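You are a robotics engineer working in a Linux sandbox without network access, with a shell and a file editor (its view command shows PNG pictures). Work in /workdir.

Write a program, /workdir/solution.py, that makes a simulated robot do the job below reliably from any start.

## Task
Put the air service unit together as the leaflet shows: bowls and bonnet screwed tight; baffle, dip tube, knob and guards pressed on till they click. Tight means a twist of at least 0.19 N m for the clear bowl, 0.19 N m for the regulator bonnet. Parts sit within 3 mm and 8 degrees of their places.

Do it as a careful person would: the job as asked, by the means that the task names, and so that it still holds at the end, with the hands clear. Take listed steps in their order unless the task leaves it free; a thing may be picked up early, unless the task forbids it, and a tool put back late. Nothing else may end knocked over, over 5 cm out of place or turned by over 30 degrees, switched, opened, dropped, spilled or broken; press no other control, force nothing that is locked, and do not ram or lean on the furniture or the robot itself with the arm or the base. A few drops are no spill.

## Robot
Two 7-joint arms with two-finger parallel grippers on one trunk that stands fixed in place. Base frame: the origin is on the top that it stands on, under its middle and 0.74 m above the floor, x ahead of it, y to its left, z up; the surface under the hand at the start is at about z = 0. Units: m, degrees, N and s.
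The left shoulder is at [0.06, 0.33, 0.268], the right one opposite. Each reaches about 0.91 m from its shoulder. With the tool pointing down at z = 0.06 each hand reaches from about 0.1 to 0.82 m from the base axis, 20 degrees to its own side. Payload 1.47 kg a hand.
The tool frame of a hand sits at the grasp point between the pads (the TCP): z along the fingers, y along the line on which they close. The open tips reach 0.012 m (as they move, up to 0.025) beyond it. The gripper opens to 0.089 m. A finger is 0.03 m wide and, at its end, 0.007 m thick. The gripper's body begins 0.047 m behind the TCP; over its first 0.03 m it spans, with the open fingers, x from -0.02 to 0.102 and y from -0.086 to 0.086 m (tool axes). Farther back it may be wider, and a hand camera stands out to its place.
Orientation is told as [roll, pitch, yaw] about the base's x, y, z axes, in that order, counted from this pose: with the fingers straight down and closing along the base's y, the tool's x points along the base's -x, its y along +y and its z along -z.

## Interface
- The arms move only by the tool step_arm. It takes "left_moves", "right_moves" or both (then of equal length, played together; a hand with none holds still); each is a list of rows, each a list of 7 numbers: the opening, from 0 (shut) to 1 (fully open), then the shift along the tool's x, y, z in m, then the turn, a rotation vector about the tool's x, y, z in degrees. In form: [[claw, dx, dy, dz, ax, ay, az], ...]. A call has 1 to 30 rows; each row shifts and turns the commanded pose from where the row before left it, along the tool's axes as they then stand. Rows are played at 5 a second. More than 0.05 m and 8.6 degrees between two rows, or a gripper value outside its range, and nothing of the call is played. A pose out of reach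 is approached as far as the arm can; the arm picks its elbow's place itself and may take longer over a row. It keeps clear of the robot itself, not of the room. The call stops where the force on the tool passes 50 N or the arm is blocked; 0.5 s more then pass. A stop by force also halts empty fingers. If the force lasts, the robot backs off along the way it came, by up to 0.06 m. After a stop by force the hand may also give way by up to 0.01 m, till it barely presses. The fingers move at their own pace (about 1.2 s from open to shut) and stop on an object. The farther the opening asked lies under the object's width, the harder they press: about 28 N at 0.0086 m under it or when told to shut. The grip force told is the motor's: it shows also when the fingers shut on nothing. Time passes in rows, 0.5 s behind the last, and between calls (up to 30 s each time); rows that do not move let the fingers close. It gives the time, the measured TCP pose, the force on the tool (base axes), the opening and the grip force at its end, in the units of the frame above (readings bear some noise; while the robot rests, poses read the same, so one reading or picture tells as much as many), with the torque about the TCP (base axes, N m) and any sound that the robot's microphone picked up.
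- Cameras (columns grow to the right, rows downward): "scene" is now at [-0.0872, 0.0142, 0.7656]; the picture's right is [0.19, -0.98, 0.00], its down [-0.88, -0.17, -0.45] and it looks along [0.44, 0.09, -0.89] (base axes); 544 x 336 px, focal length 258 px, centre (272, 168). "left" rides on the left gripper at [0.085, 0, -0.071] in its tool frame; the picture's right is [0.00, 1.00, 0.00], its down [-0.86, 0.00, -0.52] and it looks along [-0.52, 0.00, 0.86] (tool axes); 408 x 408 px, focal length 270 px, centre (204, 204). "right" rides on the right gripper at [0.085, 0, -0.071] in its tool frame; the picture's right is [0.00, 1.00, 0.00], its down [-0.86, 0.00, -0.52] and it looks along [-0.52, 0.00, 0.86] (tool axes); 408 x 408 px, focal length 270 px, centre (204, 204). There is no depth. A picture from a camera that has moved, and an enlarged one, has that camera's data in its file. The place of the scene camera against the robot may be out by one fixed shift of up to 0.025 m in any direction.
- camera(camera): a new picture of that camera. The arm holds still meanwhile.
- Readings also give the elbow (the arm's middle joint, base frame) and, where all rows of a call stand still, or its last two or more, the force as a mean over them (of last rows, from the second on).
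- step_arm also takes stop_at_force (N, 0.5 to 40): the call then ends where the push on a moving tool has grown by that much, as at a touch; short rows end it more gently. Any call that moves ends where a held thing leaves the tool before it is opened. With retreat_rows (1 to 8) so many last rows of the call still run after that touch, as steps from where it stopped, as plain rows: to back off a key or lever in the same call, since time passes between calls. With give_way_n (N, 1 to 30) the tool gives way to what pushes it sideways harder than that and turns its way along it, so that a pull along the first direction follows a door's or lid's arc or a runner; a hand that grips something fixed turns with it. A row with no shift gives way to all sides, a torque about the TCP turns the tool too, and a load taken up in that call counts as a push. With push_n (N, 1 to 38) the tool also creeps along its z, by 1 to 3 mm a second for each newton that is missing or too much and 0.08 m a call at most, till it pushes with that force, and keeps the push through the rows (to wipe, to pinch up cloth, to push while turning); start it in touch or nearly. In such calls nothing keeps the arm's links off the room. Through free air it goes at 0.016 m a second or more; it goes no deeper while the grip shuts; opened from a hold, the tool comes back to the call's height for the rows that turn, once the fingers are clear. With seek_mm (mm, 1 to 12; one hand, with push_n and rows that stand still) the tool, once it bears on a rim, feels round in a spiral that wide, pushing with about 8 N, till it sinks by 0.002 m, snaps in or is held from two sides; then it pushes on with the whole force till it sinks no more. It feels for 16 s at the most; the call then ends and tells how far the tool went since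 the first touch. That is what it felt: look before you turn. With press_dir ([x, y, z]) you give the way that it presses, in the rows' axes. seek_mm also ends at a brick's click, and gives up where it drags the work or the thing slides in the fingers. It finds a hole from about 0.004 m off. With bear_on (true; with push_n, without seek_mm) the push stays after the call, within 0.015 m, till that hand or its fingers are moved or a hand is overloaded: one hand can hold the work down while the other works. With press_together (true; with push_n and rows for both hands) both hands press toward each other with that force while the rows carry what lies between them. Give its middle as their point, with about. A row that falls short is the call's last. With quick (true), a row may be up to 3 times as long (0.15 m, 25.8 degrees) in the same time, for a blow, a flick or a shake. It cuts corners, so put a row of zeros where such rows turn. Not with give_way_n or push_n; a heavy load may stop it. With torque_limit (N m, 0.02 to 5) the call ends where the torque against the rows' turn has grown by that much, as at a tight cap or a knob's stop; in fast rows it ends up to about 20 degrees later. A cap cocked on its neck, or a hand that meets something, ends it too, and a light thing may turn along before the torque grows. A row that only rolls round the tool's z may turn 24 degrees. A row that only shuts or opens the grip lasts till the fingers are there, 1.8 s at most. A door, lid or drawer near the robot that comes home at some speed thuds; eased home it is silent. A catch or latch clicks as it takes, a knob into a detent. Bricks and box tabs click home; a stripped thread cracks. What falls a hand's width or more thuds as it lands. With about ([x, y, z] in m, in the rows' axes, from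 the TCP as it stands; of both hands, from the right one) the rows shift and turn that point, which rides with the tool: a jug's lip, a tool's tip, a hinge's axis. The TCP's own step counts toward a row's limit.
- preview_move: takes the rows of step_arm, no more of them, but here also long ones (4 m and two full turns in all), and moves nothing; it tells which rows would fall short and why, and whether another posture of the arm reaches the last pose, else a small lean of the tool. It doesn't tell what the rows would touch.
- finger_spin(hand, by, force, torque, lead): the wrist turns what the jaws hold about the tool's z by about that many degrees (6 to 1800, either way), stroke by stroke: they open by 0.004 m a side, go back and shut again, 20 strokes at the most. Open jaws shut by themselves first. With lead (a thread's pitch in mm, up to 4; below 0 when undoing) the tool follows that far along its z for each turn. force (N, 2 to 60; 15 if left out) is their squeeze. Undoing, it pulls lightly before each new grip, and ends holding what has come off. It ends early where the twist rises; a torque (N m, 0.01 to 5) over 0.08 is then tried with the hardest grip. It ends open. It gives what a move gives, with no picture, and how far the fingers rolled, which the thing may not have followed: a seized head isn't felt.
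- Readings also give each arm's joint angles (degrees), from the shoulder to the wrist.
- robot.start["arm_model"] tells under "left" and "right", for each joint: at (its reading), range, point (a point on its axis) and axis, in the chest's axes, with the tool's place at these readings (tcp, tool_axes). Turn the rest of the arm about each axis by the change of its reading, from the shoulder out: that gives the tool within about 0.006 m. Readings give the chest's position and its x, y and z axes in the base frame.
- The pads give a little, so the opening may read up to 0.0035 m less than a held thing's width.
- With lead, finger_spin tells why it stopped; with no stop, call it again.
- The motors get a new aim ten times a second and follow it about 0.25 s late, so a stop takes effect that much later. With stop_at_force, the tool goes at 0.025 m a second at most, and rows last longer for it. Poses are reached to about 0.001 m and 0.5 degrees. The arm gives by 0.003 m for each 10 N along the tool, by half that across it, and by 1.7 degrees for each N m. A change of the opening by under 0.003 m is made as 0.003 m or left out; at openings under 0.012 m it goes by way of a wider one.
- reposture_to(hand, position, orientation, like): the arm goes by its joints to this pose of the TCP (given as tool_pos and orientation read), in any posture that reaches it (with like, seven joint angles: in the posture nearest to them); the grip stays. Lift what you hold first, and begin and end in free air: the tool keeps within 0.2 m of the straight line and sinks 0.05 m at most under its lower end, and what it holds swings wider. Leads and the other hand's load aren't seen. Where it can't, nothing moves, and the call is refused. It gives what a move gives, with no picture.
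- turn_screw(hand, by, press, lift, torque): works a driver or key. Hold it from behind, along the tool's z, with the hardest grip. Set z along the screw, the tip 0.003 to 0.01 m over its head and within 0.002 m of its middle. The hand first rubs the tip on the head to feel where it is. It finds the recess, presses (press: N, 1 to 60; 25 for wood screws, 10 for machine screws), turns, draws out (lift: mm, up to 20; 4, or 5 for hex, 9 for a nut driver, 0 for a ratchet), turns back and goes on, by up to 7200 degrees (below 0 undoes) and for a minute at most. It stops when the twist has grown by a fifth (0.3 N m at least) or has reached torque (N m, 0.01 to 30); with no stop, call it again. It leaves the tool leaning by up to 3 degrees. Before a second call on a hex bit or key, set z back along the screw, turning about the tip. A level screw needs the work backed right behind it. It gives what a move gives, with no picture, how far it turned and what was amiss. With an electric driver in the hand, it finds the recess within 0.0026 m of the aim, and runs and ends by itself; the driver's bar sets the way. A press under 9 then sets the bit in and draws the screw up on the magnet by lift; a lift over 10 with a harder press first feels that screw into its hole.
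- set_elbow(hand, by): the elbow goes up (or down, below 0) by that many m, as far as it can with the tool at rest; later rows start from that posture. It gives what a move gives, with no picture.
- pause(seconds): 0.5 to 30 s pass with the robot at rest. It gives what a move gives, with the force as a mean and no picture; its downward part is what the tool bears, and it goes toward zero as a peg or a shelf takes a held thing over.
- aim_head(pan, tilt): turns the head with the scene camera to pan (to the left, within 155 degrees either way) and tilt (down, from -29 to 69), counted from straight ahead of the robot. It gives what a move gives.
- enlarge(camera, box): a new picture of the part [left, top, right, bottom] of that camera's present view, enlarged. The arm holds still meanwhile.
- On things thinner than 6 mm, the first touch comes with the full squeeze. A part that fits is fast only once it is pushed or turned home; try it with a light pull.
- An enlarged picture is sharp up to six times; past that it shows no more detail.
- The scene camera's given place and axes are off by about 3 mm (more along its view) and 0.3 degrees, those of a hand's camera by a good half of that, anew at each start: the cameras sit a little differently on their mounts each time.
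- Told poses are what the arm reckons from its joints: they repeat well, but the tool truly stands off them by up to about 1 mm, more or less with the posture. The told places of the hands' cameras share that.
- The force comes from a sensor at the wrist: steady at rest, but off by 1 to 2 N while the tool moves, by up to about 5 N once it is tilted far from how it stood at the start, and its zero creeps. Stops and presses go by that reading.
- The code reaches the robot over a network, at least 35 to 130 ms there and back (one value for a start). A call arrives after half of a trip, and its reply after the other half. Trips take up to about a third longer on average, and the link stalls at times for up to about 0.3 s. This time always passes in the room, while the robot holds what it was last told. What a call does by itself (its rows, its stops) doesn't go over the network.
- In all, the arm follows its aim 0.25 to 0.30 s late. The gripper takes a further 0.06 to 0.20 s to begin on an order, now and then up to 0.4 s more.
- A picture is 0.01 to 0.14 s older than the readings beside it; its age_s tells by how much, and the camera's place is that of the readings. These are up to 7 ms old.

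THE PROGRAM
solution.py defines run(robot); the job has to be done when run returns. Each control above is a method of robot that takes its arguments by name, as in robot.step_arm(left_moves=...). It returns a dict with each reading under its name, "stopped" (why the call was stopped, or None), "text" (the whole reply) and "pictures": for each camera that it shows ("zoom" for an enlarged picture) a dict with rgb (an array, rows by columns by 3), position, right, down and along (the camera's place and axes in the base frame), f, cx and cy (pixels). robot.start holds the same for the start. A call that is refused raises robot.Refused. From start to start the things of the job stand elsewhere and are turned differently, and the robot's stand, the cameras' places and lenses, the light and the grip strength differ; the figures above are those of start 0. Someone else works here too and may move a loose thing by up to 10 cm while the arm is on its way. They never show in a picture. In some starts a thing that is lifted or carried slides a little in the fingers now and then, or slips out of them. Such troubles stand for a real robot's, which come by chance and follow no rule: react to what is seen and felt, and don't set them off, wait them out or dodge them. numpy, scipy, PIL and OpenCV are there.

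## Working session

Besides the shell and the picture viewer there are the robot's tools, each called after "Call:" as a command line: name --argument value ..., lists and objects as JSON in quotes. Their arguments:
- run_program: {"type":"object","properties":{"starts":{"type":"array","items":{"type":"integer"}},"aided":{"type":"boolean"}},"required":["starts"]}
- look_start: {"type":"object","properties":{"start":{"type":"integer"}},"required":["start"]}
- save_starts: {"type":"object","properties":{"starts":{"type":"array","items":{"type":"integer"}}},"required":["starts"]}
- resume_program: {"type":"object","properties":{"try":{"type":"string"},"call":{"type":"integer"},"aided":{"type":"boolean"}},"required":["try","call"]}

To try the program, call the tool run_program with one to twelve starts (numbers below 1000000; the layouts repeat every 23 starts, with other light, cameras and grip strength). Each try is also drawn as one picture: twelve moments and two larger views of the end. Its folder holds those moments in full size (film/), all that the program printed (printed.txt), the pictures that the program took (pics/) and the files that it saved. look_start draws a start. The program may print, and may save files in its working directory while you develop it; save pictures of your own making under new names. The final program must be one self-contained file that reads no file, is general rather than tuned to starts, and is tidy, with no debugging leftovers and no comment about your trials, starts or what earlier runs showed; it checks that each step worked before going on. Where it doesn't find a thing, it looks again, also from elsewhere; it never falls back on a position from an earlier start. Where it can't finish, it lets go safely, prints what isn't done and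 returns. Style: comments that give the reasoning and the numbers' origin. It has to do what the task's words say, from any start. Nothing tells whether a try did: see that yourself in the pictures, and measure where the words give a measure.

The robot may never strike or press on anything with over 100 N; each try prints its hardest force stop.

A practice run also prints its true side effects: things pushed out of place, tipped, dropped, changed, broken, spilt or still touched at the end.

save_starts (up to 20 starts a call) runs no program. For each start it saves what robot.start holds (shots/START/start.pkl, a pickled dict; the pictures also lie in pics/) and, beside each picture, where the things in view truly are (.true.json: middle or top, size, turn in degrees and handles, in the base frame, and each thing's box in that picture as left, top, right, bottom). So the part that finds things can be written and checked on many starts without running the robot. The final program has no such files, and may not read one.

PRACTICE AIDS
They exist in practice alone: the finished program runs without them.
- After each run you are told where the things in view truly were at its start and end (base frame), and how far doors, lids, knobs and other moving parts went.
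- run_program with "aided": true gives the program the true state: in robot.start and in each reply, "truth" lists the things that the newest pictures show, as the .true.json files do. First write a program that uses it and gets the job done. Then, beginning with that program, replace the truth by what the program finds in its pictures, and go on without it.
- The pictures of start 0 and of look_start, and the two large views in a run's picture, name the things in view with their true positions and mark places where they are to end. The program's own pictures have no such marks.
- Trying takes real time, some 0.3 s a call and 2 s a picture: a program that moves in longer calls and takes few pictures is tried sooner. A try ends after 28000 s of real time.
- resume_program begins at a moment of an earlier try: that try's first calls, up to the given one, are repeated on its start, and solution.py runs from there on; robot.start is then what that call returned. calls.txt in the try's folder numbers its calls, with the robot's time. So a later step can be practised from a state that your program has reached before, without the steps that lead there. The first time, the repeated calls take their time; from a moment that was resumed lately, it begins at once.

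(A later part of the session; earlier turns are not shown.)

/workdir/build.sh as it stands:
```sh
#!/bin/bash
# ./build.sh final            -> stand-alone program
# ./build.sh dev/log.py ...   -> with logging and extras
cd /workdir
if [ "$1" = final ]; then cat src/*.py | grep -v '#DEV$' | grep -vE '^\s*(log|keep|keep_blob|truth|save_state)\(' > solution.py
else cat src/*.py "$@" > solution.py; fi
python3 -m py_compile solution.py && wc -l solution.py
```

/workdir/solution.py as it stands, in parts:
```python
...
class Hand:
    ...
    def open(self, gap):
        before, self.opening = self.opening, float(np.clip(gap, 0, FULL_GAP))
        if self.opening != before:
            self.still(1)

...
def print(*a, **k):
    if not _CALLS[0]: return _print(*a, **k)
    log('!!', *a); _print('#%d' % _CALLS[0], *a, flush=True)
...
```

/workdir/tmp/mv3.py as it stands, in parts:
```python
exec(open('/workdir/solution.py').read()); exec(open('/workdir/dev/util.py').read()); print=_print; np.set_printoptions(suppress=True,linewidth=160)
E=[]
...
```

```bash
cd /workdir; cat src/10_geometry.py src/20_parts.py
```

```text
import math
from contextlib import contextmanager, suppress
from dataclasses import dataclass
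from functools import cache, cached_property
from itertools import product

import cv2
import numpy as np
from scipy.ndimage import binary_fill_holes
from scipy.optimize import least_squares
from scipy.sparse.csgraph import dijkstra
from scipy.spatial import ConvexHull
from scipy.spatial.transform import Rotation

MM = 0.001
X, Y, Z = np.eye(3)
TOOL_DOWN = np.diag([-1.0, 1.0, -1.0])   # the pose that the robot calls [0, 0, 0]


class Trouble(Exception):
    """A step went wrong in a way that a new attempt may mend."""


class Stuck(Exception):
    """The job can't go on."""


class Surprise(Trouble):
    """A look shows that the plan was made for things that stand otherwise now."""

    def __str__(self):
        return "things are not where they seemed to be"


class NoWay(Trouble):
    """An arm can't get to a posture; it stands in free air, and another posture may do."""


# ---------------------------------------------------------------- geometry

def norm(v):
    return float(np.linalg.norm(v))


def unit(v):
    return np.asarray(v, float) / norm(v)


def flat(v):
    """The level part of a vector or point."""
    return np.array([v[0], v[1], 0.0])


def heading(degrees):
    return np.array([math.cos(math.radians(degrees)), math.sin(math.radians(degrees)), 0.0])


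def turn(axis, degrees):
    return Rotation.from_rotvec(unit(axis) * degrees, degrees=True).as_matrix()


def angle(a, b):
    return math.degrees(math.atan2(norm(np.cross(a, b)), float(np.dot(a, b))))


def swing(a, b):
    """The shortest rotation that takes direction a to direction b."""
    axis = np.cross(a, b)
    return np.eye(3) if norm(axis) < 1e-9 else turn(axis, angle(a, b))


def frame(z, x):
    """Axes with the given z, and x as near to the given one as it can be."""
    z = unit(z)
    if norm(np.cross(z, x)) < 1e-9:
        x = np.roll(z, 1) * [1, -1, 1]
    x = unit(x - np.dot(x, z) * z)
    return np.stack([x, np.cross(z, x), z], 1)


def circle(axis, count):
    """Unit vectors all round an axis."""
    a = np.linspace(0, 2 * np.pi, count, endpoint=False)
    return np.stack([np.cos(a), np.sin(a), 0 * a], 1) @ frame(axis, X).T


def spaced(a, b, count):
    return np.linspace(np.asarray(a, float), np.asarray(b, float), count)


class Box:
    def __init__(self, low, high, origin=np.zeros(3), axes=np.eye(3)):
        low, high = np.array(low, float), np.array(high, float)
        self.centre, self.axes, self.half = origin + axes @ (low + high) / 2, axes, (high - low) / 2
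        self.reach = norm(self.half)

    def distance(self, points):
        d = np.abs((points - self.centre) @ self.axes) - self.half
        return np.linalg.norm(np.maximum(d, 0), axis=-1) + np.minimum(d.max(-1), 0)

    def points(self):
        return self.centre + (np.mgrid[-1:1:5j, -1:1:5j, -1:1:5j].reshape(3, -1).T * self.half) @ self.axes.T


class Rod:
    """A solid cylinder between two points."""

    def __init__(self, a, b, radius):
        a, b = np.array(a, float), np.array(b, float)
        self.centre, self.axis, self.radius, self.half = (a + b) / 2, unit(b - a), radius, norm(b - a) / 2
        self.reach = math.hypot(radius, self.half)

    def distance(self, points):
        d = points - self.centre
        along = d @ self.axis
        out = np.sqrt(np.maximum((d * d).sum(-1) - along * along, 0)) - self.radius
        over = np.abs(along) - self.half
        return np.hypot(np.maximum(out, 0), np.maximum(over, 0)) + np.minimum(np.maximum(out, over), 0)

    def points(self):
        along = np.linspace(-self.half, self.half, 6)[:, None, None] * self.axis
        return (self.centre + along + self.radius * circle(self.axis, 16)).reshape(-1, 3)


class Tube(Rod):
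    def __init__(self, a, b, radius, bore):
        super().__init__(a, b, radius)
        self.bore = bore

    def distance(self, points):
        return np.maximum(super().distance(points), self.bore - np.linalg.norm(np.cross(points - self.centre, self.axis), axis=-1))


def distance_to(solids, points, within=0.08):
    """Distance of each point from the nearest solid, exact up to `within`."""
    cloud = points.reshape(-1, 3)
    low, high = cloud.min(0), cloud.max(0)
    best = np.full(len(cloud), within)
    for solid in solids:
        reach = solid.reach + within
        if norm(solid.centre - np.clip(solid.centre, low, high)) < reach:
            near = ((cloud - solid.centre) ** 2).sum(1) < reach ** 2
            best[near] = np.minimum(best[near], solid.distance(cloud[near]))
    return best.reshape(points.shape[:-1])


# ---------------------------------------------------------------- the parts

class Shape:
    """A turned part, given by its outer profile: (radius, height) in mm from the foot up."""

    def __init__(self, *profile):
        points = np.array([(0, profile[0][1]), *profile, (0, profile[-1][1])], float) * MM
        self.r, self.h = points.T
        self.height, self.radius = self.h[-1], self.r.max()
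        self.diagonal = math.hypot(2 * self.radius, self.height)
        levels = np.linspace(0, self.height, 200)
        self.bulk = float(np.average(levels, weights=self.radius_at(levels) ** 2))   # height of its middle

    def radius_at(self, h):
        return np.interp(h, self.h + np.arange(len(self.h)) * 1e-9, self.r, left=0, right=0)

    def widest(self, low, high):
        return float(self.radius_at(np.linspace(low, high, 40)).max())

    def solids(self, base, axis):
        steps = [i for i in range(len(self.h) - 1) if self.h[i + 1] - self.h[i] > 1.4 * MM]
        tops = [self.h[i] for i in steps[1:]] + [self.height]
        feet = [self.h[0]] + tops[:-1]
        return [Rod(base + foot * axis, base + top * axis, max(self.r[i], self.r[i + 1]))
                for i, foot, top in zip(steps, feet, tops)]

    def surface(self, base, axis, around=16):
        """Points on the profile's corners, all the way round."""
        return base + self.h[1:-1, None, None] * axis + self.r[1:-1, None, None] * circle(axis, around)

    def lift(self, axis):
        """How high the foot's middle is when the part rests on the table with this axis."""
        return float((self.r * norm(flat(axis)) - self.h * axis[2]).max())

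    def rests(self):
        """The tilts at which it can rest: the sides of its section's hull that have the middle
        of its bulk well over them."""
        section = np.stack([np.concatenate([self.r, -self.r]), np.tile(self.h, 2)], 1)
        hull, tilts = ConvexHull(section), set()
        for (a, b), (across, along, offset) in zip(section[hull.simplices], hull.equations):
            over = np.dot([0, self.bulk] - a, unit(b - a))
            if min(over, norm(b - a) - over) > 0.1 * abs(self.bulk * along + offset):
                tilts.add(round(math.degrees(math.atan2(abs(across), -along))))
        return sorted(tilts)

    def tipping(self, rest):
        """How many degrees it can be tilted on from this rest before it tips over."""
        axes = [turn(Y, tilt) @ Z for tilt in range(rest + 1, 183)]
        return int(np.argmax(np.diff([self.lift(axis) + self.bulk * axis[2] for axis in axes]) < 0)) + 1

    def outline(self, base, axis, eye, pitch):
        """Points about `pitch` apart on the silhouette seen from `eye`, and their tangents."""
        axes = frame(axis, eye - base)
        ex, _, ez = (eye - base) @ axes
        r, h = self.r, self.h
        length = np.hypot(np.diff(r), np.diff(h))
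        tr, th = np.diff(r) / length, np.diff(h) / length
        found = []
        for i in range(len(length)):
            # A cone's flank shows as the two lines along which the view grazes it.
            cos = (r[i] + tr[i] * (ez - h[i]) / th[i]) / max(ex, 1e-9) if th[i] > 0 else 2
            if abs(cos) < 1:
                s = np.arange(pitch / 2, length[i], pitch)
                for sin in (math.sqrt(1 - cos * cos), -math.sqrt(1 - cos * cos)):
                    tangent = np.array([tr[i] * cos, tr[i] * sin, th[i]])
                    points = [r[i] * cos, r[i] * sin, h[i]] + s[:, None] * tangent
                    found.append(np.hstack([points, np.tile(tangent, (len(s), 1))]))
            # An outer corner shows where one of its faces is turned to the eye and one away.
            if i > 0 and tr[i - 1] * th[i] - th[i - 1] * tr[i] > 0:
                a = np.linspace(0, 2 * np.pi, max(12, int(2 * np.pi * r[i] / pitch)), endpoint=False)
                facing = [th[k] * (ex * np.cos(a) - r[i]) - tr[k] * (ez - h[i]) > 0 for k in (i - 1, i)]
                a = a[facing[0] != facing[1]]
                found.append(np.stack([r[i] * np.cos(a), r[i] * np.sin(a), h[i] + 0 * a,
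                                       -np.sin(a), np.cos(a), 0 * a], 1))
        found = np.vstack(found)
        rays = [ex, 0, ez] - found[:, :3]
        rays /= np.linalg.norm(rays, axis=1, keepdims=True)
        steps = np.linspace(0, 1, 48)[1:] ** 1.5 * self.diagonal
        way = found[:, None, :3] + steps[:, None] * rays[:, None]
        hidden = (np.hypot(way[..., 0], way[..., 1]) < self.radius_at(way[..., 2]) - 0.1 * MM).any(1)
        return base + found[~hidden, :3] @ axes.T, found[~hidden, 3:] @ axes.T


class Kind:
    """A kind of part. The fingertips are `hold` above its foot when it is held for fitting. Up to
    the height `clear` it hardly shows against the mat, and from the height `brass` on it is of
    brass (all in mm). Its `make` may be "cap" (with a plain top and a hollow foot), "rubber" or
    "coil" (a spring so short that its outline doesn't tell how it lies). The other keywords bound
    the shares of the colours that it shows in a picture."""

    def __init__(self, name, profile, hold, reversible=False, clear=0, brass=0, make=None, **colours):
        self.name, self.shape, self.reversible, self.make = name, Shape(*profile), reversible, make
        self.hold, self.clear, self.brass = hold * MM, clear * MM, brass * MM
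        self.colours = dict(red=(0, 0.02), warm=(0, 0.02), green=(0, 0.02), blue=(0, 0.02)) | colours
        self.rests = [tilt for tilt in self.shape.rests() if tilt <= 90 or not reversible]

    def settled(self, base, axis):
        """The pose that it drops into when it is let go at one of its rests or a little past it."""
        tilt = math.radians(max(rest for rest in self.rests if rest < angle(axis, Z) + 4))
        axis = unit(flat(axis) + 1e-9 * X) * math.sin(tilt) + Z * math.cos(tilt)
        return flat(base) + self.shape.lift(axis) * Z, axis

    def squeeze(self, width):
        """The opening that grips it firmly across this width, and the least reading that then shows
        it to be there. The full grip comes 9 mm under the width and the pads give by up to 3.5 mm;
        rubber gives by up to a third of its width."""
        if self.make == "rubber":
            opening = min(width - 0.009, 0.6 * width)
            return opening, opening + 0.002
        return width - 0.009, width - 0.005

    def likeness(self, shares):
        amiss = sum(max(low - shares[colour], shares[colour] - high, 0) for colour, (low, high) in self.colours.items())
        return math.exp(-amiss / 0.1)


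# Outlines and colours as measured in enlarged pictures of the parts. Brass may glare nearly white.
MUCH, SOME, LITTLE = (0.35, 1), (0, 0.35), (0, 0.12)
RING = Kind("swirl ring", [(16.3, 0), (17, 0.7), (17, 9.3), (16.3, 10)], 2, True, warm=(0.2, 1))
ELEMENT = Kind("filter element", [(12.4, 0), (13, 0.6), (13, 33.4), (12.4, 34)], 12, True, warm=MUCH, red=LITTLE)
BAFFLE = Kind("baffle", [(16, 0), (16, 3), (9, 3), (9, 16), (8, 17)], 5, dark=(0.2, 1))
DIP_TUBE = Kind("dip tube", [(9.5, 0), (10, 0.5), (10, 13.5), (9.5, 14), (4, 14), (4, 48), (6.4, 48), (7, 48.6),
                             (7, 58.8), (5.8, 60)], 44, brass=47.9, green=(0.2, 1), warm=(0, 0.5))
POPPET_SPRING = Kind("poppet spring", [(6.8, 0), (7.3, 0.7), (7.3, 14.3), (6.8, 15)], 7, True, make="coil")
POPPET = Kind("poppet", [(6.8, 0), (7.3, 0.5), (7.3, 9.5), (6.8, 10), (3, 10), (3, 17), (2, 18)], 11, warm=(0.08, 1))
DIAPHRAGM = Kind("diaphragm", [(19.5, 0), (20, 0.5), (20, 2), (19.5, 2.5), (14, 2.5), (14, 4.6), (13.6, 5), (7, 5),
                               (7, 17.3), (5.3, 19)], 7, make="rubber", dark=(0.25, 1))
MAIN_SPRING = Kind("main spring", [(9.5, 0), (10.4, 1.2), (10.4, 34.8), (9.5, 36)], 14, True, red=MUCH, warm=SOME)
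BUTTON = Kind("spring button", [(12.5, 0), (13, 0.5), (13, 10), (12, 11)], 2, make="cap", dark=LITTLE)
BONNET = Kind("bonnet", [(24.3, 0), (25, 0.7), (25, 18), (17.5, 26), (17.5, 63.3), (16.8, 64), (6, 64), (6, 74.5),
                         (4.5, 76)], 34, dark=MUCH)
KNOB = Kind("knob", [(19, 0), (19, 20.5), (17.5, 22)], 4, make="cap", warm=MUCH, red=SOME)
BOWL = Kind("bowl", [(22, 0), (22, 82), (20.5, 86), (15, 89), (6, 89.5), (6, 93.5), (3, 93.5), (3, 99)], 52,
            clear=80, brass=89.4, warm=(0, 0.2), green=(0, 0.05), dark=LITTLE)
GUARD = Kind("guard", [(25.2, 0), (25.6, 0.4), (25.6, 63.6), (25.2, 64)], 40, True, blue=(0.25, 1))


class Part:
    """One part: where its foot is and which way it points, if that is known. While a hand holds
    it, `grip` tells the same in the tool's axes."""

    def __init__(self, kind):
        self.kind, self.shape = kind, kind.shape
        self.base = self.axis = self.hand = self.grip = self.marks = self.last_seen = None
        self.fitted = self.given_up = self.slid = False
        self.turned = 0   # degrees that it has been screwed on by

    def lose(self):
        """Forget where it is, but for a hint where to look first."""
        self.last_seen, self.base, self.turned = self.base, None, 0
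        self.fitted = self.given_up = self.slid = False
        if self.hand:
            self.last_seen = self.hand.pose[0]
            self.hand.part = self.hand = None

    def solids(self):
        return self.shape.solids(self.base, self.axis)

    def middle(self):
        return self.base + self.axis * self.shape.height / 2

    def silhouette(self, view, above=0.0):
        return view.silhouette(self.shape, self.base, self.axis, above)
```

```bash
cd /workdir; cat src/30_edges.py src/60_setup.py
```

```text
# ---------------------------------------------------------------- pictures and edges

class View:
    """A camera's place and lens; `fix` is its mounting error (shift, turn) in its own axes."""

    def __init__(self, eye, axes, f, middle, size, fix):
        self.told_eye, self.told_axes, self.f = np.array(eye, float), np.array(axes, float), f
        self.middle, self.size = np.array(middle, float), np.array(size)
        self.mount(fix)

    def mount(self, fix):
        self.eye = self.told_eye + self.told_axes @ fix[:3]
        self.axes = self.told_axes @ Rotation.from_rotvec(fix[3:]).as_matrix()

    def shrunk(self, times):
        return View(self.eye, self.axes, self.f / times, self.middle / times, (self.size + times // 2) // times, np.zeros(6))

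    def depth(self, points):
        return (points - self.eye) @ self.axes[:, 2]

    def pixels(self, points):
        d = (points - self.eye) @ self.axes
        return self.middle + self.f * d[..., :2] / np.maximum(d[..., 2:], 1e-3)

    def ground(self, pixels, z=0.0):
        """Where the rays through these pixels meet the level z."""
        d = (np.asarray(pixels, float) - self.middle) / self.f
        rays = np.concatenate([d, np.ones_like(d[..., :1])], -1) @ self.axes.T
        return self.eye + rays * (z - self.eye[2]) / np.minimum(rays[..., 2:], -1e-3)

    def grain(self, point):
        """The size of a pixel at that point, in m."""
        return max(float(self.depth(point)), 0.02) / self.f

    def inside(self, pixels, border=0):
        return ((pixels > border) & (pixels < self.size - border)).all(-1)

    def normals(self, points, tangents):
        at = self.pixels(points)
        along = self.pixels(points + 1e-4 * tangents) - at
        along /= np.linalg.norm(along, axis=1, keepdims=True) + 1e-12
        return at, along[:, ::-1] * [1, -1]

    def visible(self, points, screens):
        """Which points lie in the picture with none of the solids in front of them."""
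        seen = self.inside(self.pixels(points), 4) & (self.depth(points) > 0.02)
        if screens and len(points):
            rays = self.eye - points
            rays /= np.linalg.norm(rays, axis=1, keepdims=True)
            way = points[:, None] + rays[:, None] * np.linspace(0.04, 0.37, 44)[:, None] ** 2
            seen &= distance_to(screens, way, 0.002).min(1) > 0
        return seen

    def patch(self, clouds):
        """The pixels that the hulls of these clouds of points cover."""
        mask = np.zeros(self.size[::-1], np.uint8)
        for cloud in clouds:
            cloud = cloud[self.depth(cloud) > 0.02]
            if len(cloud):
                corners = np.clip(self.pixels(cloud) - 0.5, -2e4, 2e4) * 8
                cv2.fillConvexPoly(mask, cv2.convexHull(corners.round().astype(np.int32)), 1, shift=3)
        return mask > 0

    def silhouette(self, shape, base, axis, above=0.0):
        rings = shape.surface(base, axis, 20)[shape.h[1:-1] >= above]
        return self.patch(np.concatenate([rings[:-1], rings[1:]], 1))

    def box_round(self, points):
        """The smallest enlargement box that shows these points; past six times it gains nothing."""
        at = np.clip(self.pixels(points.reshape(-1, 3)), 0, self.size)
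        half = self.size * np.clip(((at.max(0) - at.min(0)) / self.size).max(), 1 / 6, 0.98) / 2
        centre = np.clip((at.max(0) + at.min(0)) / 2, half, self.size - half)
        return [int(round(c)) for c in (*(centre - half), *(centre + half))]


class Picture(View):
    def __init__(self, told):
        super().__init__(told["position"], np.array([told["right"], told["down"], told["along"]]).T,
                         told["f"], (told["cx"], told["cy"]), told["rgb"].shape[1::-1], np.zeros(6))
        self.rgb = told["rgb"]
        self.smooth = cv2.GaussianBlur(self.rgb.astype(np.float32), (0, 0), 0.8)

    def colours(self, pixels):
        at = np.asarray(pixels - 0.5, np.float32).reshape(len(pixels), -1, 2)
        found = cv2.remap(self.smooth, at, None, cv2.INTER_LINEAR, borderMode=cv2.BORDER_REPLICATE)
        return found.reshape(*pixels.shape[:-1], 3)

    def edges(self, at, normals, width):
        """Offset along each normal to the likeliest edge within `width` pixels, and its contrast."""
        t = np.arange(-width - 1, width + 1.01, 0.5)
        line = at[:, None] + t[:, None] * normals[:, None]
        sideways = (normals[:, ::-1] * [1, -1])[:, None]
        seen = sum(self.colours(line + k * sideways) for k in (-1.5, 0, 1.5)) / 3
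        slope = np.linalg.norm(seen[:, 2:] - seen[:, :-2], axis=2)
        t = t[2:-2]
        left, mid, right = slope[:, :-2], slope[:, 1:-1], slope[:, 2:]
        # Past some contrast an edge is simply there, and the nearer one wins over a brighter one.
        merit = (mid >= left) * (mid > right) * mid / (mid + 6) * np.exp(-(t / width) ** 2)
        best = (np.arange(len(at)), merit.argmax(1))
        bend = np.minimum(left[best] - 2 * mid[best] + right[best], -1e-6)
        offset = t[best[1]] + np.clip(0.25 * (left[best] - right[best]) / bend, -0.25, 0.25)
        return offset, mid[best] * (merit[best] > 0)

    @cached_property
    def slopes(self):
        """The products of the slopes to the right and downward, summed over the colours."""
        gx, gy = (cv2.Sobel(self.smooth, cv2.CV_32F, *d, scale=1 / 8) for d in ((1, 0), (0, 1)))
        return (gx * gx).sum(2), (gx * gy).sum(2), (gy * gy).sum(2)

    @cached_property
    def edge_maps(self):
        """How much of an edge there is at each pixel, for twelve directions of its normal."""
        xx, xy, yy = self.slopes
        across = [np.sqrt(np.maximum(xx * math.cos(a) ** 2 + xy * math.sin(2 * a) + yy * math.sin(a) ** 2, 0))
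                  for a in np.arange(12) * np.pi / 12]
        maps = [np.maximum(across[k] - across[k - 6], 0) for k in range(12)]
        return [cv2.GaussianBlur(cv2.dilate(m / (m + 4), np.ones((3, 3))), (0, 0), 1.2) for m in maps]

    def best_shift(self, points, tangents, reach):
        """The shift in pixels, up to `reach`, that lays these edges best on the picture's."""
        at, normals = self.normals(points, tangents)
        keep = self.inside(at, 2)
        slots = np.round(np.arctan2(normals[:, 1], normals[:, 0]) * 12 / np.pi).astype(int) % 12
        padded = [np.pad(m, reach, constant_values=0.1) for m in self.edge_maps]
        votes = np.zeros((2 * reach + 1,) * 2, np.float32)
        for (u, v), k in zip(at[keep].astype(int), slots[keep]):
            votes += padded[k][v:v + 2 * reach + 1, u:u + 2 * reach + 1]
        v, u = np.unravel_index(votes.argmax(), votes.shape)
        return np.array([u - reach, v - reach]), votes[v, u] / max(len(at), 1)


def shifts(directions, sigma):
    return [(np.concatenate([d, np.zeros(3)]), sigma) for d in directions]


def turns(directions, degrees):
    return [(np.concatenate([np.zeros(3), d]), math.radians(degrees)) for d in directions]


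def fit_edges(pictures, model, pivot, freedoms, widths=(6, 4, 3, 2, 2)):
    """Move a rigid model onto the pictures' edges.

    model(picture, shift, rotation) gives its visible edge points and tangents after it was
    turned about `pivot` and shifted; `freedoms` are the motions allowed, each with how far it is
    likely to go. Returns the shift, the rotation and the share of the edges that were found.
    """
    twists = np.array([twist * sigma for twist, sigma in freedoms])
    amount, share = np.zeros(len(twists)), 0.0
    for width in widths:
        motion = amount @ twists
        normal, pull, hits = np.eye(len(twists)), -amount, []
        for picture in pictures:
            points, tangents = model(picture, motion[:3], Rotation.from_rotvec(motion[3:]).as_matrix())
            if len(points) < 8:
                continue
            at, normals = picture.normals(points, tangents)
            offset, contrast = picture.edges(at, normals, width)
            arms = points - pivot - motion[:3]
            slopes = np.stack([((picture.pixels(points + 1e-3 * (t[:3] + np.cross(t[3:], arms))) - at)
                                * normals).sum(1) / 1e-3 for t in twists], 1)
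            weight = contrast / (contrast + 6) / (1 + (2.5 * offset / width) ** 2) ** 2
            normal += slopes.T @ (weight[:, None] * slopes)
            pull = pull + slopes.T @ (weight * offset)
            hits.append((contrast > 3) & (np.abs(offset) < 1.5))
        amount = amount + np.linalg.solve(normal, pull)
        share = float(np.concatenate(hits).mean()) if hits else 0.0
    motion = amount @ twists
    return motion[:3], Rotation.from_rotvec(motion[3:]).as_matrix(), share


def fit_shape(pictures, shape, base, axis, freedoms, screens=(), **how):
    """The pose near (base, axis) at which a turned shape fits the pictures, and how well."""
    pivot = base + axis * shape.height / 2

    def model(picture, shift, rotation):
        points, tangents = shape.outline(pivot + shift + rotation @ (base - pivot), rotation @ axis,
                                         picture.eye, 3 * picture.grain(pivot))
        seen = picture.visible(points, screens)
        return points[seen], tangents[seen]

    shift, rotation, share = fit_edges(pictures, model, pivot, freedoms, **how)
    return pivot + shift + rotation @ (base - pivot), rotation @ axis, share


def search_shape(picture, shape, base, axis, reach):
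    """Slide (and turn) a shape over the level it rests on to where its outline fits best."""
    pivot, tries = base + axis * shape.height / 2, []
    for yaw in (0,) if abs(axis[2]) > 0.99 else (0, -4, 4):
        turned = turn(Z, yaw) @ axis
        edges = shape.outline(pivot - turned * shape.height / 2, turned, picture.eye, 4 * picture.grain(pivot))
        shift, merit = picture.best_shift(*edges, int(reach / picture.grain(pivot)))
        tries.append((merit, picture.ground(picture.pixels(pivot) + shift, pivot[2]), turned))
    _, pivot, axis = max(tries, key=lambda t: t[0])
    return pivot - axis * shape.height / 2, axis


# ---------------------------------------------------------------- finding the unit

def guess_unit(picture):
    """Lay the picture flat on the level of the unit's top and match that top (three pale blocks
    with bright bosses, dark joints between them). Returns the match, the origin and the axes."""
    pitch = 0.002
    points = np.stack(np.broadcast_arrays(np.arange(0.05, 0.75, pitch)[:, None], np.arange(-0.6, 0.6, pitch), BLOCK_TOP), -1)
    grey = np.log(picture.colours(picture.pixels(points)).mean(2) + 20)
    offsets = np.stack(np.broadcast_arrays(np.arange(-45, 46)[:, None], np.arange(-70, 71), 0), -1) * pitch
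    matches = []
    for yaw in range(-32, 33, 4):
        x, y, _ = np.abs(offsets @ turn(Z, yaw)).transpose(2, 0, 1)
        pattern = np.where((y > 0.034) & (y < 0.055), -1.5, 0.0)
        pattern[np.hypot(x, np.minimum(y, np.abs(y - STATION_Y["filter"]))) < 0.015] = 0.3
        mask = ((x < 0.024) & (y < 0.118)).astype(np.float32)
        match = cv2.matchTemplate(grey, pattern.astype(np.float32), cv2.TM_CCOEFF_NORMED, mask=mask)
        match[~np.isfinite(match) | (match > 1)] = 0
        row, column = np.unravel_index(match.argmax(), match.shape)
        matches.append((match[row, column], flat(points[row + 45, column + 70]), turn(Z, yaw)))
    return max(matches, key=lambda match: match[0])


def fit_unit(room, picture, reach):
    """Where the picture puts the unit, within `reach` of the room's idea: origin, axes, share of edges."""
    top = room.rim_centre("regulator")
    pitch = 3 * picture.grain(top)
    plate = polygon_edges(room.place(PLATE * [[1, 1, 1], [1, -1, 1], [-1, -1, 1], [-1, 1, 1], [1, 1, 1]]), 2 * pitch)
    edges = np.vstack([np.hstack(plate)[picture.visible(plate[0], room.unit_solids()[1:])]]
                      + [np.hstack(room.rim_edges(name, pitch)) for name in STATION_Y])
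    edges = edges[picture.visible(edges[:, :3], [])]
    tries = []
    for yaw in (-3, -1.5, 0, 1.5, 3):
        turned = turn(Z, yaw)
        arms, tangents = (edges[:, :3] - top) @ turned.T, edges[:, 3:] @ turned.T
        shift, merit = picture.best_shift(top + arms, tangents, int(reach / picture.grain(top)))
        tries.append((merit, picture.ground(picture.pixels(top) + shift, top[2]), turned, arms, tangents))
    _, found, turned, arms, tangents = max(tries, key=lambda t: t[0])
    freedoms = shifts([X, Y], 0.005) + shifts([unit(top - picture.eye)], 0.01) + turns([Z], 2)
    shift, rotation, share = fit_edges([picture], lambda _, s, r: (found + s + arms @ r.T, tangents @ r.T),
                                       found, freedoms, widths=(8, 6, 4, 3, 2, 2))
    return found + shift + room.origin - top, rotation @ turned @ room.axes, share


def fit_leaflet(room, picture):
    """Where the leaflet stands, in the unit's axes: the middle of its lower edge, its turn, and how
    much paler than the blue mat it is there, just inside that edge and the foot of its sides."""
    def border(margin):
        half = LEAFLET_HALF_WIDTH + margin
        sides = [spaced((0, y, 0.01), (0, y, 0.1), 10) for y in (-half, half)]
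        return np.vstack([spaced((0, -0.2, -margin), (0, 0.2, -margin), 20), *sides]) @ turn(Y, LEAFLET_LEAN).T

    places, tries = np.mgrid[0.1:0.25:0.003, -0.2:0.2:0.003, 0:1].reshape(3, -1).T, []
    for yaw in np.arange(-12, 13, 1.5):
        inside, outside = (np.log(picture.colours(picture.pixels(room.place(places[:, None] + border(margin) @ turn(Z, yaw).T))) + 12)
                           for margin in (-0.004, 0.004))
        paler = np.minimum(inside - outside, 0.5)[..., 0].mean(1)
        tries.append((places[paler.argmax()], turn(Z, yaw), paler.max()))
    return max(tries, key=lambda t: t[2])


def sight_station(room, name, picture):
    """The pixel at which the middle of a station's rim shows, or None."""
    centre = room.rim_centre(name)
    points, tangents = room.rim_edges(name, 3 * picture.grain(centre))
    shift, _ = picture.best_shift(points, tangents, int(0.008 / picture.grain(centre)))
    start = picture.ground(picture.pixels(centre) + shift, centre[2]) - centre
    shift, _, share = fit_edges([picture], lambda _, s, r: (points + start + s, tangents), centre,
                                shifts([X, Y, Z], 0.005), widths=(8, 6, 4, 3, 2))
    return picture.pixels(centre + start + shift) if share > 0.5 else None


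def adjust_camera(room, sightings):
    """Find together a hand camera's mounting error and the unit's place, from sightings of the
    stations. The priors are the told accuracy (2 mm, 0.2 degrees) and a table at z = 0."""
    sigma = np.array([0.002] * 3 + [math.radians(0.2)] * 3 + [0.03, 0.03, 0.0007, 3])
    origin, axes = flat(room.origin), room.axes

    def misses(state):
        fix, shift, (yaw,) = np.split(state * sigma, [6, 9])
        room.origin, room.axes = origin + shift, turn(Z, yaw) @ axes
        found = []
        for name, picture, pixel in sightings:
            picture.mount(fix)
            centre = room.rim_centre(name)
            found += list((picture.pixels(centre) - pixel) * picture.grain(centre) / (0.25 * MM))
        return np.concatenate([found, state])

    state = least_squares(misses, np.zeros(10)).x
    return (state * sigma)[:6], np.abs(misses(state)[:-10]).max() * 0.25 * MM
```

```bash
cd /workdir; cat src/55_seeing.py
```

```text
# ---------------------------------------------------------------- telling the parts apart

def grown(mask, pixels):
    size = 2 * max(1, round(pixels)) + 1
    return cv2.dilate(mask.astype(np.uint8), cv2.getStructuringElement(cv2.MORPH_ELLIPSE, (size, size))) > 0


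def open_mat(picture, hand):
    """The pixels in which bare mat would show, were it not for the loose parts."""
    room, (width, height) = hand.room, picture.size
    pixels = np.stack(np.meshgrid(np.arange(width), np.arange(height)), -1) + 0.5
    ground = room.local(picture.ground(pixels))[..., :2]
    on_mat = ((ground > room.mat[0] + 0.015) & (ground < room.mat[1] - 0.015)).all(-1)
    clouds = [solid.points() for solid in room.fixed_solids() + hand.robot_solids()]
    for centre, radius in zip(*(np.concatenate(both) for both in zip(hand.body(), hand.other.body()))):
        if norm(centre - picture.eye) > radius + 0.03:
            clouds.append(centre + 1.1 * radius * circle(centre - picture.eye, 12))
    clouds += hand.in_the_way() + hand.other.in_the_way()
    return on_mat & ~grown(picture.patch(clouds), 0.003 / picture.grain(flat(picture.eye)))


def unclipped(picture, free):
    """The picture with its blue put back where bright light has run it into the top of its range:
    the pixels just under the top show how much blue goes with the mat's green."""
    red, green, blue = cv2.split(picture.smooth)
    bright = free & (blue > 215) & (blue < 248)
    if bright.sum() > 200:
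        blue = np.where(blue < 248, blue, np.maximum(blue, green * np.median(blue[bright] / (green[bright] + 1e-3))))
    return cv2.merge([red, green, blue])


def off_colour(picture, free):
    """The pixels whose hue is not the mat's, holes filled. Shadows keep the hue, and even a clear
    bowl greys it by 0.08; light and lens shade it slowly, which a quadratic takes up."""
    hue = np.log(unclipped(picture, free) + 12) @ [[-1, -1], [0, 2], [1, -1]]
    v, u = np.mgrid[-1:1:free.shape[0] * 1j, -1:1:free.shape[1] * 1j]
    terms = np.stack([1 + 0 * u, u, v, u * u, u * v, v * v], -1)
    if free.sum() < 500:
        return np.zeros_like(free)
    off = np.linalg.norm(hue - np.median(hue[free], 0), axis=2)
    for _ in range(3):
        mat = free & (off <= max(0.03, np.percentile(off[free], 55)))
        known = terms[mat][::7]
        fit = np.linalg.solve(known.T @ known + np.diag([0, 1, 1, 9, 9, 9]), known.T @ hue[mat][::7])
        off = np.linalg.norm(hue - terms @ fit, axis=2)
    return binary_fill_holes(free & (off > 0.025 + 2 * np.median(off[mat])))


def colour_masks(picture, mat):
    """The pixels that are red, warm (orange to yellow), green, blue, or dark beside the mat. The
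    mat's pale blue shows the camera's colour cast; the rest of how it varies comes from the light."""
    colours = unclipped(picture, mat)
    seen = np.median(colours[mat], 0) + 1
    balanced = colours * (np.float32([0.86, 1, 1.08]) * seen[1] / seen) ** 0.7
    hue, saturation, value = cv2.split(cv2.cvtColor(balanced, cv2.COLOR_RGB2HSV))
    tint = np.digitize(hue, [12, 75, 175, 290]) % 4
    tinted = (saturation > np.where(tint == 3, 0.46, 0.22)) & (value > 45)
    masks = {name: tinted & (tint == k) for k, name in enumerate(("red", "warm", "green", "blue"))}
    return masks | dict(dark=~tinted & (value < 0.55 * np.median(value[mat])))


def overlap(picture, blob, free, shape, base, axis, above):
    """How well a part in this pose covers the blob and nothing else; also its silhouette."""
    silhouette = picture.silhouette(shape, base, axis, above)
    shown = silhouette & free
    if shown.sum() < 0.5 * silhouette.sum():
        return 0.0, shown
    return (shown & blob).sum() / max((shown | blob).sum(), 1), shown


def best_poses(picture, blob, free, kind, tilt, above):
    """The pose at this tilt in which the part covers the blob best, and the best that points the
    other way or, for a short spring, crosswise: overlap, base, axis."""
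    small, shape = picture.shrunk(3), kind.shape
    blob, free = blob[1::3, 1::3], free[1::3, 1::3]
    middle, along = np.argwhere(blob).mean(0)[::-1] + 0.5, (above + shape.height) / 2

    def pose(yaw):
        axis = turn(Z, yaw) @ turn(Y, tilt) @ Z
        level = shape.lift(axis) + axis[2] * along
        base = small.ground(middle, level) - axis * along
        for _ in range(2):
            _, shown = overlap(small, blob, free, shape, base, axis, above)
            if shown.any():
                base = base + small.ground(middle, level) - small.ground(np.argwhere(shown).mean(0)[::-1] + 0.5, level)
        return overlap(small, blob, free, shape, base, axis, above)[0], base, axis

    if tilt % 180 == 0:
        return [pose(0)]
    yaws = sorted(range(0, 360, 15), key=lambda yaw: -pose(yaw)[0])
    others = [yaw for yaw in yaws if 100 < abs(yaw - yaws[0]) < 260 and not kind.reversible
              or 50 < (yaw - yaws[0]) % 180 < 130 and kind.make == "coil"]
    return [max((pose(yaw + off) for off in (-7, -3.5, 0, 3.5, 7)), key=lambda found: found[0]) for yaw in yaws[:1] + others[:1]]


def on_table(axis):
    """The ways in which a resting part's pose can be out."""
    return shifts([X, Y], 0.004) + (turns([Z], 6) if abs(axis[2]) < 0.99 else [])


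def wrong_end(picture, shape, base, axis):
    """Whether the end that a cap turns to the camera belies this pose: its top has no edges on it,
    and its hollow foot has. The bar for an edge is set by the grain of the picture."""
    top = np.dot(picture.eye - base, axis) > shape.height / 2
    middle = base + top * shape.height * axis
    if angle(picture.eye - middle, axis if top else -axis) > 68:
        return False
    xx, _, yy = picture.slopes
    face = picture.patch([middle + 0.8 * shape.radius * circle(axis, 24)])
    return face.any() and top == (((xx + yy)[face] > max(9, 16 * np.median(xx + yy))).mean() > 0.03)


def coil_share(picture, shape, base, axis):
    """How much of the contrast on a spring's near side lies across the coils that it has in this
    pose: 0.5 by chance; in the true pose at least 0.92 if it stands, and 0.85 if it lies."""
    outward = circle(axis, 36)
    outward = outward[outward @ (picture.eye - base) > 0]
    points = base + np.linspace(0.1, 0.9, 30)[:, None, None] * shape.height * axis + 0.85 * shape.radius * outward
    at, normals = picture.normals(points.reshape(-1, 3), np.tile(np.cross(axis, outward), (30, 1)))
    (u, v), (nx, ny) = np.clip(at, 0, picture.size - 1).astype(int).T, normals.T
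    xx, xy, yy = (slope[v, u] for slope in picture.slopes)
    return (xx * nx * nx + 2 * xy * nx * ny + yy * ny * ny).sum() / (xx + yy + 1e-6).sum()


def recognise(picture, blob, free, mat, kinds, screens):
    """The kinds and resting poses that could explain a blob, best first: (merit, kind, base, axis).
    An outline often fits more than one pose, so those that parts are put out in get a lead."""
    colours = colour_masks(picture, mat)
    shares, warm = {name: mask[blob].mean() for name, mask in colours.items()}, colours["warm"] & blob
    between_coils = 0.003 / picture.grain(picture.ground(np.argwhere(blob).mean(0)[::-1]))
    filled = {"coil": ~grown(~grown(blob, between_coils), between_coils)}
    poses = [(*pose, kind, tilt, above) for kind in kinds if kind.likeness(shares) > 0.2 for tilt in kind.rests
             for above in {0, 0 if tilt else kind.clear}
             for pose in best_poses(picture, filled.get(kind.make, blob), free, kind, tilt, above)]
    merits = []
    for cover, base, axis, kind, tilt, above in sorted(poses, key=lambda pose: -pose[0])[:8]:
        if cover > 0.5:
            base, axis = search_shape(picture, kind.shape, base, axis, 0.003)   # a tinted shadow can swell the blob
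            base, axis, share = fit_shape([picture], kind.shape, base, axis, on_table(axis), screens, widths=(10, 7, 5, 3, 2))
            cover = overlap(picture, filled.get(kind.make, blob), free, kind.shape, base, axis, above)[0]
            merit = (2 * cover + share + kind.likeness(shares)) / 4
            if kind.make == "coil":
                merit -= 2 * max(0, (0.85 if tilt else 0.92) - coil_share(picture, kind.shape, base, axis))
            elif tilt and kind.shape.height < 0.05:
                merit -= 0.06
            if kind.brass:
                # Seen end on, a bowl's outline is the same either way round, but its drain shows.
                brass = grown(picture.silhouette(kind.shape, base, axis, kind.brass), 0.004 / picture.grain(base))
                merit -= 0.15 * (1 - min(1, (warm & brass).sum() * picture.grain(base) ** 2 / 25e-6))
            if kind.make == "cap" and wrong_end(picture, kind.shape, base, axis):
                merit -= 0.15
            merits.append((merit, kind, base, axis))
    return sorted(merits, key=lambda merit: -merit[0])


def close_up(hand, middle, radius):
    return hand.look(middle + radius * circle(middle - hand.view().eye, 8))


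def in_sight(hand, part, base, axis):
    """Whether nothing stands between the hand's camera and a part."""
    return hand.view().visible(spaced(base, base + axis * part.shape.height, 3), hand.fingers() + hand.room.solids(part)).all()


def measure(hand, part):
    """A resting part's pose by an enlarged picture, or None if its outline isn't within 6 mm."""
    picture = close_up(hand, part.middle(), 0.012 + 0.55 * part.shape.diagonal)
    base, axis = search_shape(picture, part.shape, part.base, part.axis, 0.006)
    screens = hand.fingers() + hand.room.solids(part)
    base, axis, share = fit_shape([picture], part.shape, base, axis, on_table(axis), screens, widths=(8, 6, 4, 3, 2))
    log("measure", part.kind.name, (base - part.base) * 1000, angle(axis, part.axis), share, base * 1000)
    return (base, axis) if share > 0.4 else None


def in_view(picture, part, free):
    """Whether most of the part shows, and not at so flat an angle that it merges with others."""
    silhouette = part.silhouette(picture)
    return (picture.inside(picture.pixels(part.shape.surface(part.base, part.axis))).all()
            and (silhouette & free).sum() > 0.6 * silhouette.sum() and angle(picture.eye - part.middle(), Z) < 55)


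def seems_in_place(picture, part, marks, free):
    """Whether the part's outline is filled and has mat round it."""
    grain, silhouette = picture.grain(part.middle()), part.silhouette(picture)
    shown = part.silhouette(picture, part.kind.clear if part.axis[2] > 0.99 else 0) & free
    slack = 0.003 / grain + 1
    halo = grown(silhouette, slack + 0.004 / grain) & ~grown(silhouette, slack) & free
    return marks[shown].sum() >= 0.6 * shown.sum() and marks[halo].sum() <= 0.35 * halo.sum()


def blobs(mask):
    count, labels = cv2.connectedComponents(mask.astype(np.uint8))
    return [labels == k for k in range(1, count)]


def known_patch(picture, parts):
    mask = np.zeros(picture.size[::-1], bool)
    for part in parts:
        mask |= grown(part.silhouette(picture), 0.003 / picture.grain(part.middle()) + 1)
    return mask


def look_round(hand):
    """Bring the places of the loose parts up to date with what this hand's camera shows, and tell
    whether any has changed."""
    room, picture = hand.room, hand.look()
    free = open_mat(picture, hand)
    marks = off_colour(picture, free)
    places, seen = [part.base for part in room.parts], [part for part in room.loose() if in_view(picture, part, free)]
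    for part in seen:
        if not seems_in_place(picture, part, marks, free) and measure(hand, part) is None:
            log("not in place", part.kind.name, part.base)
            part.lose()
    for blob in blobs(marks & ~known_patch(picture, room.loose())):
        spots = picture.ground(np.argwhere(blob)[:, ::-1] + 0.5, 0.01)
        centre = spots.mean(0)
        radius = np.linalg.norm(spots - centre, axis=1).max()
        # It may be a part that is missing or, near the hand, one that was moved here from out of sight.
        candidates = [part for part in room.parts if part.base is None]
        if norm(flat(centre - hand.pose[0])) < 0.12:
            candidates += [part for part in room.loose() if part not in seen and norm(part.middle() - centre) < 0.14]
        # The smallest part covers 170 square mm.
        if candidates and blob.sum() * picture.grain(centre) ** 2 > 60e-6 and radius < 0.1:
            for _, kind, base, axis in identify(hand, centre, radius, 0.72)[:1]:
                for part in [part for part in candidates if part.kind is kind][:1]:
                    part.base, part.axis = base, axis
    return any(part.base is not place for part, place in zip(room.parts, places))


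def identify(hand, centre, radius, least, skip=None):
    """Take a closer look at a blob: what it could be, if anything fits with the least merit."""
    picture = close_up(hand, centre, 0.012 + 1.4 * radius)
    free = open_mat(picture, hand)
    marks = off_colour(picture, free)
    mat = free & ~marks
    free &= ~known_patch(picture, hand.room.loose(skip))
    near = picture.patch([centre + radius * circle(Z, 12)])
    blob = max(blobs(marks & free), key=lambda blob: (blob & near).sum(), default=None)
    if blob is not None and blob.sum() > 200 and mat.any() and picture.inside(np.argwhere(blob)[:, ::-1], 1).all():
        kinds = list(dict.fromkeys(part.kind for part in hand.room.parts))
        guesses = recognise(picture, blob, free, mat, kinds, hand.fingers())
        # A piece of a big part can pass for a small one, so a blob that is cut off has to fit better.
        cut = 1 - free[grown(blob, 2) & ~blob].mean()
        log("identify" if skip is None else "second look", centre, radius, cut, *[x for m, k, b, a in guesses[:1] for x in (m, k.name, b, a)])
        keep_blob(picture, blob, free, mat, hand)
        if guesses and guesses[0][0] > least + 0.4 * cut:
            return guesses
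    return []


def second_look(hand, part):
    """Whether a picture from close by agrees on what a part is and which way it points; it takes
    a clearly better fit to overrule what was known."""
    guesses = identify(hand, part.middle(), part.shape.diagonal / 2, 0.8, part)
    for merit, kind, _, axis in guesses:
        off = angle(axis, part.axis)
        if kind is part.kind and (off < 30 or kind.reversible and off > 150) and merit > guesses[0][0] - 0.03:
            return True
    for _, kind, base, axis in guesses[:1]:
        part.lose()
        if kind is part.kind:
            part.base, part.axis = base, axis
    return not guesses


class GripMarks:
    """The edges that a held part shows across the hand camera's picture. Light and background
    change as it is carried, but the edges keep their pixels unless it moves in the fingers."""

    def __init__(self, hand):
        kind, (base, axis) = hand.part.kind, hand.held()
        middle = base + axis * kind.shape.height / 2
        self.box = hand.view().box_round(middle + (0.012 + 0.55 * kind.shape.diagonal) * circle(middle - hand.view().eye, 8))
        picture = hand.look(box=self.box)
        self.grain = picture.grain(middle)
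        # Through a clear part the background shows, so only its brass counts.
        mask = grown(picture.silhouette(kind.shape, base, axis, kind.brass if kind.clear else 0), 3)
        between = np.abs(np.arange(picture.size[0]) - picture.pixels(middle)[0]) < 0.4 * hand.gap / self.grain
        mask &= between | ~picture.patch([finger.points() for finger in hand.fingers()])
        xx, xy, yy = picture.slopes
        slots = np.round(np.arctan2(2 * xy, xx - yy) * 6 / np.pi).astype(int) % 12
        crest = (yy > 9) & (yy >= np.roll(yy, 1, 0)) & (yy > np.roll(yy, -1, 0))
        self.rows, self.columns = np.nonzero(mask & crest & (np.abs(slots - 6) <= 3))
        self.slots = slots[self.rows, self.columns]
        self.full = self.found(picture, np.zeros(1, int))[0]
        keep(picture, hand.part, hand)

    def found(self, picture, shifts_down):
        rows = np.clip(self.rows + shifts_down[:, None], 0, picture.size[1] - 1)
        return np.array(picture.edge_maps)[self.slots, rows, self.columns].sum(1)

    def moved(self, hand):
        """Whether most of the edges are gone, or are found better 1.5 to 8 mm up or down."""
        picture, reach = hand.look(box=self.box), int(0.008 / self.grain)
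        offsets = np.arange(-reach, reach + 1)
        found, away = self.found(picture, offsets) / max(self.full, 1), np.abs(offsets) * self.grain
        here, elsewhere = found[away < 0.5 * MM + self.grain / 2].max(), found[away > 1.5 * MM].max()
        log("in hand", hand.part.kind.name, len(self.rows), here, elsewhere, offsets[found.argmax()] * self.grain * 1000, hand.gap * 1000, true_in_hand(hand))
        keep(picture, hand.part, hand)
        return len(self.rows) > 30 and here < max(0.4, elsewhere - 0.08)
```

```bash
cd /workdir; cp -r src tmp/src_045; ./build.sh final; awk 'length>120{print FILENAME":"FNR": "length}' solution.py | wc -l; for f in src/*.py; do grep -vE '^\s*(log|keep|keep_blob|truth|save_state)\(' $f | awk -v f=$f 'length>120{print f": "$0}'; done | cut -c1-200; python3 - <<'E'
import ast,re,collections
s=open('/workdir/solution.py').read(); t=ast.parse(s)
names=collections.Counter(re.findall(r'[A-Za-z_]\w*',re.sub(r'""".*?"""|#[^\n]*','',s,flags=re.S)))
defs=set()
for n in ast.walk(t):
    if isinstance(n,(ast.FunctionDef,ast.ClassDef)): defs.add(n.name)
    if isinstance(n,ast.Name) and isinstance(n.ctx,ast.Store): defs.add(n.id)
    if isinstance(n,ast.Attribute) and isinstance(n.ctx,ast.Store): defs.add(n.attr)
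    if isinstance(n,ast.alias): defs.add(n.asname or n.name)
    if isinstance(n,ast.arg): defs.add(n.arg)
print([d for d in defs if names[d]<2])
# unused locals / args per function
for f in ast.walk(t):
    if isinstance(f,ast.FunctionDef):
        st={n.id for n in ast.walk(f) if isinstance(n,ast.Name) and isinstance(n.ctx,ast.Store)}|{a.arg for a in f.args.args}
        ld={n.id for n in ast.walk(f) if isinstance(n,ast.Name) and isinstance(n.ctx,ast.Load)}
        u=st-ld-{'_','self'}
        if u: print(f.name,u)
E
```

```text
2248 solution.py
27
src/10_geometry.py:         return np.maximum(super().distance(points), self.bore - np.linalg.norm(np.cross(points - self.centre, self.axis), axis=-1))
src/30_edges.py:         return View(self.eye, self.axes, self.f / times, self.middle / times, (self.size + times // 2) // times, np.zeros(6))
src/40_room.py:         solids = self.unit_solids() + [Box((-0.006, -half, 0), (0.08, half, LEAFLET_LENGTH), edge, axes @ turn(Y, LEAFLET_LEAN)),
src/40_room.py:         return [part for part in self.parts if part is not skip and part.base is not None and not (part.hand or part.fitted)]
src/40_room.py:             self.box((back - 0.08, -2, 0.82), (back, left, 0.92)), self.box((back - 0.08, -0.41, 0.32), (back, -0.31, 0.9)),
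src/50_arm.py:             step = np.linalg.solve(slopes @ slopes.transpose(0, 2, 1) + 1e-4 * np.eye(6), slopes @ miss[..., None])[..., 0]
src/50_arm.py:         finger = [(pad, tip), (pad + 0.008, tip), (pad, tip - 0.05), (pad + 0.015, tip - 0.05), (pad + 0.015, tip - 0.014)]
src/50_arm.py:             Rod(foot, foot + 0.16 * Z, 0.054), Rod(foot, foot + 0.012 * Z, 0.063), Box((-0.115, -0.03, 0), (0, 0.03, 0.065), foot))]
src/55_seeing.py:     return [max((pose(yaw + off) for off in (-7, -3.5, 0, 3.5, 7)), key=lambda found: found[0]) for yaw in yaws[:1] + others[:1]]
src/55_seeing.py:             base, axis, share = fit_shape([picture], kind.shape, base, axis, on_table(axis), screens, widths=(10, 7, 5, 3, 2))
src/55_seeing.py:     return hand.view().visible(spaced(base, base + axis * part.shape.height, 3), hand.fingers() + hand.room.solids(part)).all()
src/55_seeing.py:         self.box = hand.view().box_round(middle + (0.012 + 0.55 * kind.shape.diagonal) * circle(middle - hand.view().eye, 8))
src/60_setup.py:     points = np.stack(np.broadcast_arrays(np.arange(0.05, 0.75, pitch)[:, None], np.arange(-0.6, 0.6, pitch), BLOCK_TOP), -1)
src/60_setup.py:         inside, outside = (np.log(picture.colours(picture.pixels(room.place(places[:, None] + border(margin) @ turn(Z, yaw).T))) + 12)
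src/70_plan.py:         if (not found or grip.cost < found[0].cost + 0.7) and all(abs((grip.base - other.base) @ grip.axis) > 0.015 for other in found):
src/70_plan.py:             outward = sorted((grip for grip in places if grip.gap == gap), key=lambda grip: grip.cost - 400 * grip.base @ slanted(side))
src/70_plan.py:             found += [(cost + 250 * max(0, 0.008 - min(left - side, side - right)), position - [fronts.max(), side, 0], axes)
src/70_plan.py:             fits = grip.tool_at(base, axes)[:, 2] > np.maximum(lowest(gap, axes[:, 2]), lowest(grip.gap, axes[:, 2])) - 0.5 * MM
src/70_plan.py:                        for cost, k, posture, stow in hand.approaches(positions, axes, gripper_balls(gap), solids, rises, tight)]
src/70_plan.py:                     found.append(Pick(cost + costs[k], part, (part.base, part.axis), hand, grip, 0, 0, axes[k], rises[k],
src/70_plan.py:             return [part for part in parts if sum(norm(pick.end[0] - part.base) < 0.02 for pick in self.failures) < times]
src/70_plan.py:                 if pick.lean_down is None or self.put_down(pick.part, pick.hand, pick.grip, pick.lean_down, pick.end[0]):
src/80_handling.py:         spots = [(0.1, -0.38), (0.1, 0.38), (0.1, 0), (-0.15, 0), (-0.2, -0.2), (-0.2, 0.2), (-0.2, -0.47), (-0.2, 0.47)]
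src/80_handling.py:         hand.travel_to_any(self.planner.put_down(part, hand, part.grip, hand.pick.lean_down, hand.pose[0], HOVER + extra / 2))
src/90_job.py:         beside = [solid for solid in self.room.solids() if norm(flat(solid.centre - rest)) > 0.02 and solid.reach < 0.1 or solid.reach > 0.2]
src/90_job.py:         reply = self.link.call("finger_spin", hand=hand.side, by=degrees, lead=math.copysign(PITCH, degrees), force=20, **how)
src/90_job.py:         if not hand.feel(grip.tool_at(self.seat(hand, step, max(0, step.rest - PITCH * part.turned / 360)), hand.aim[1])):
['__str__', 'run']
```

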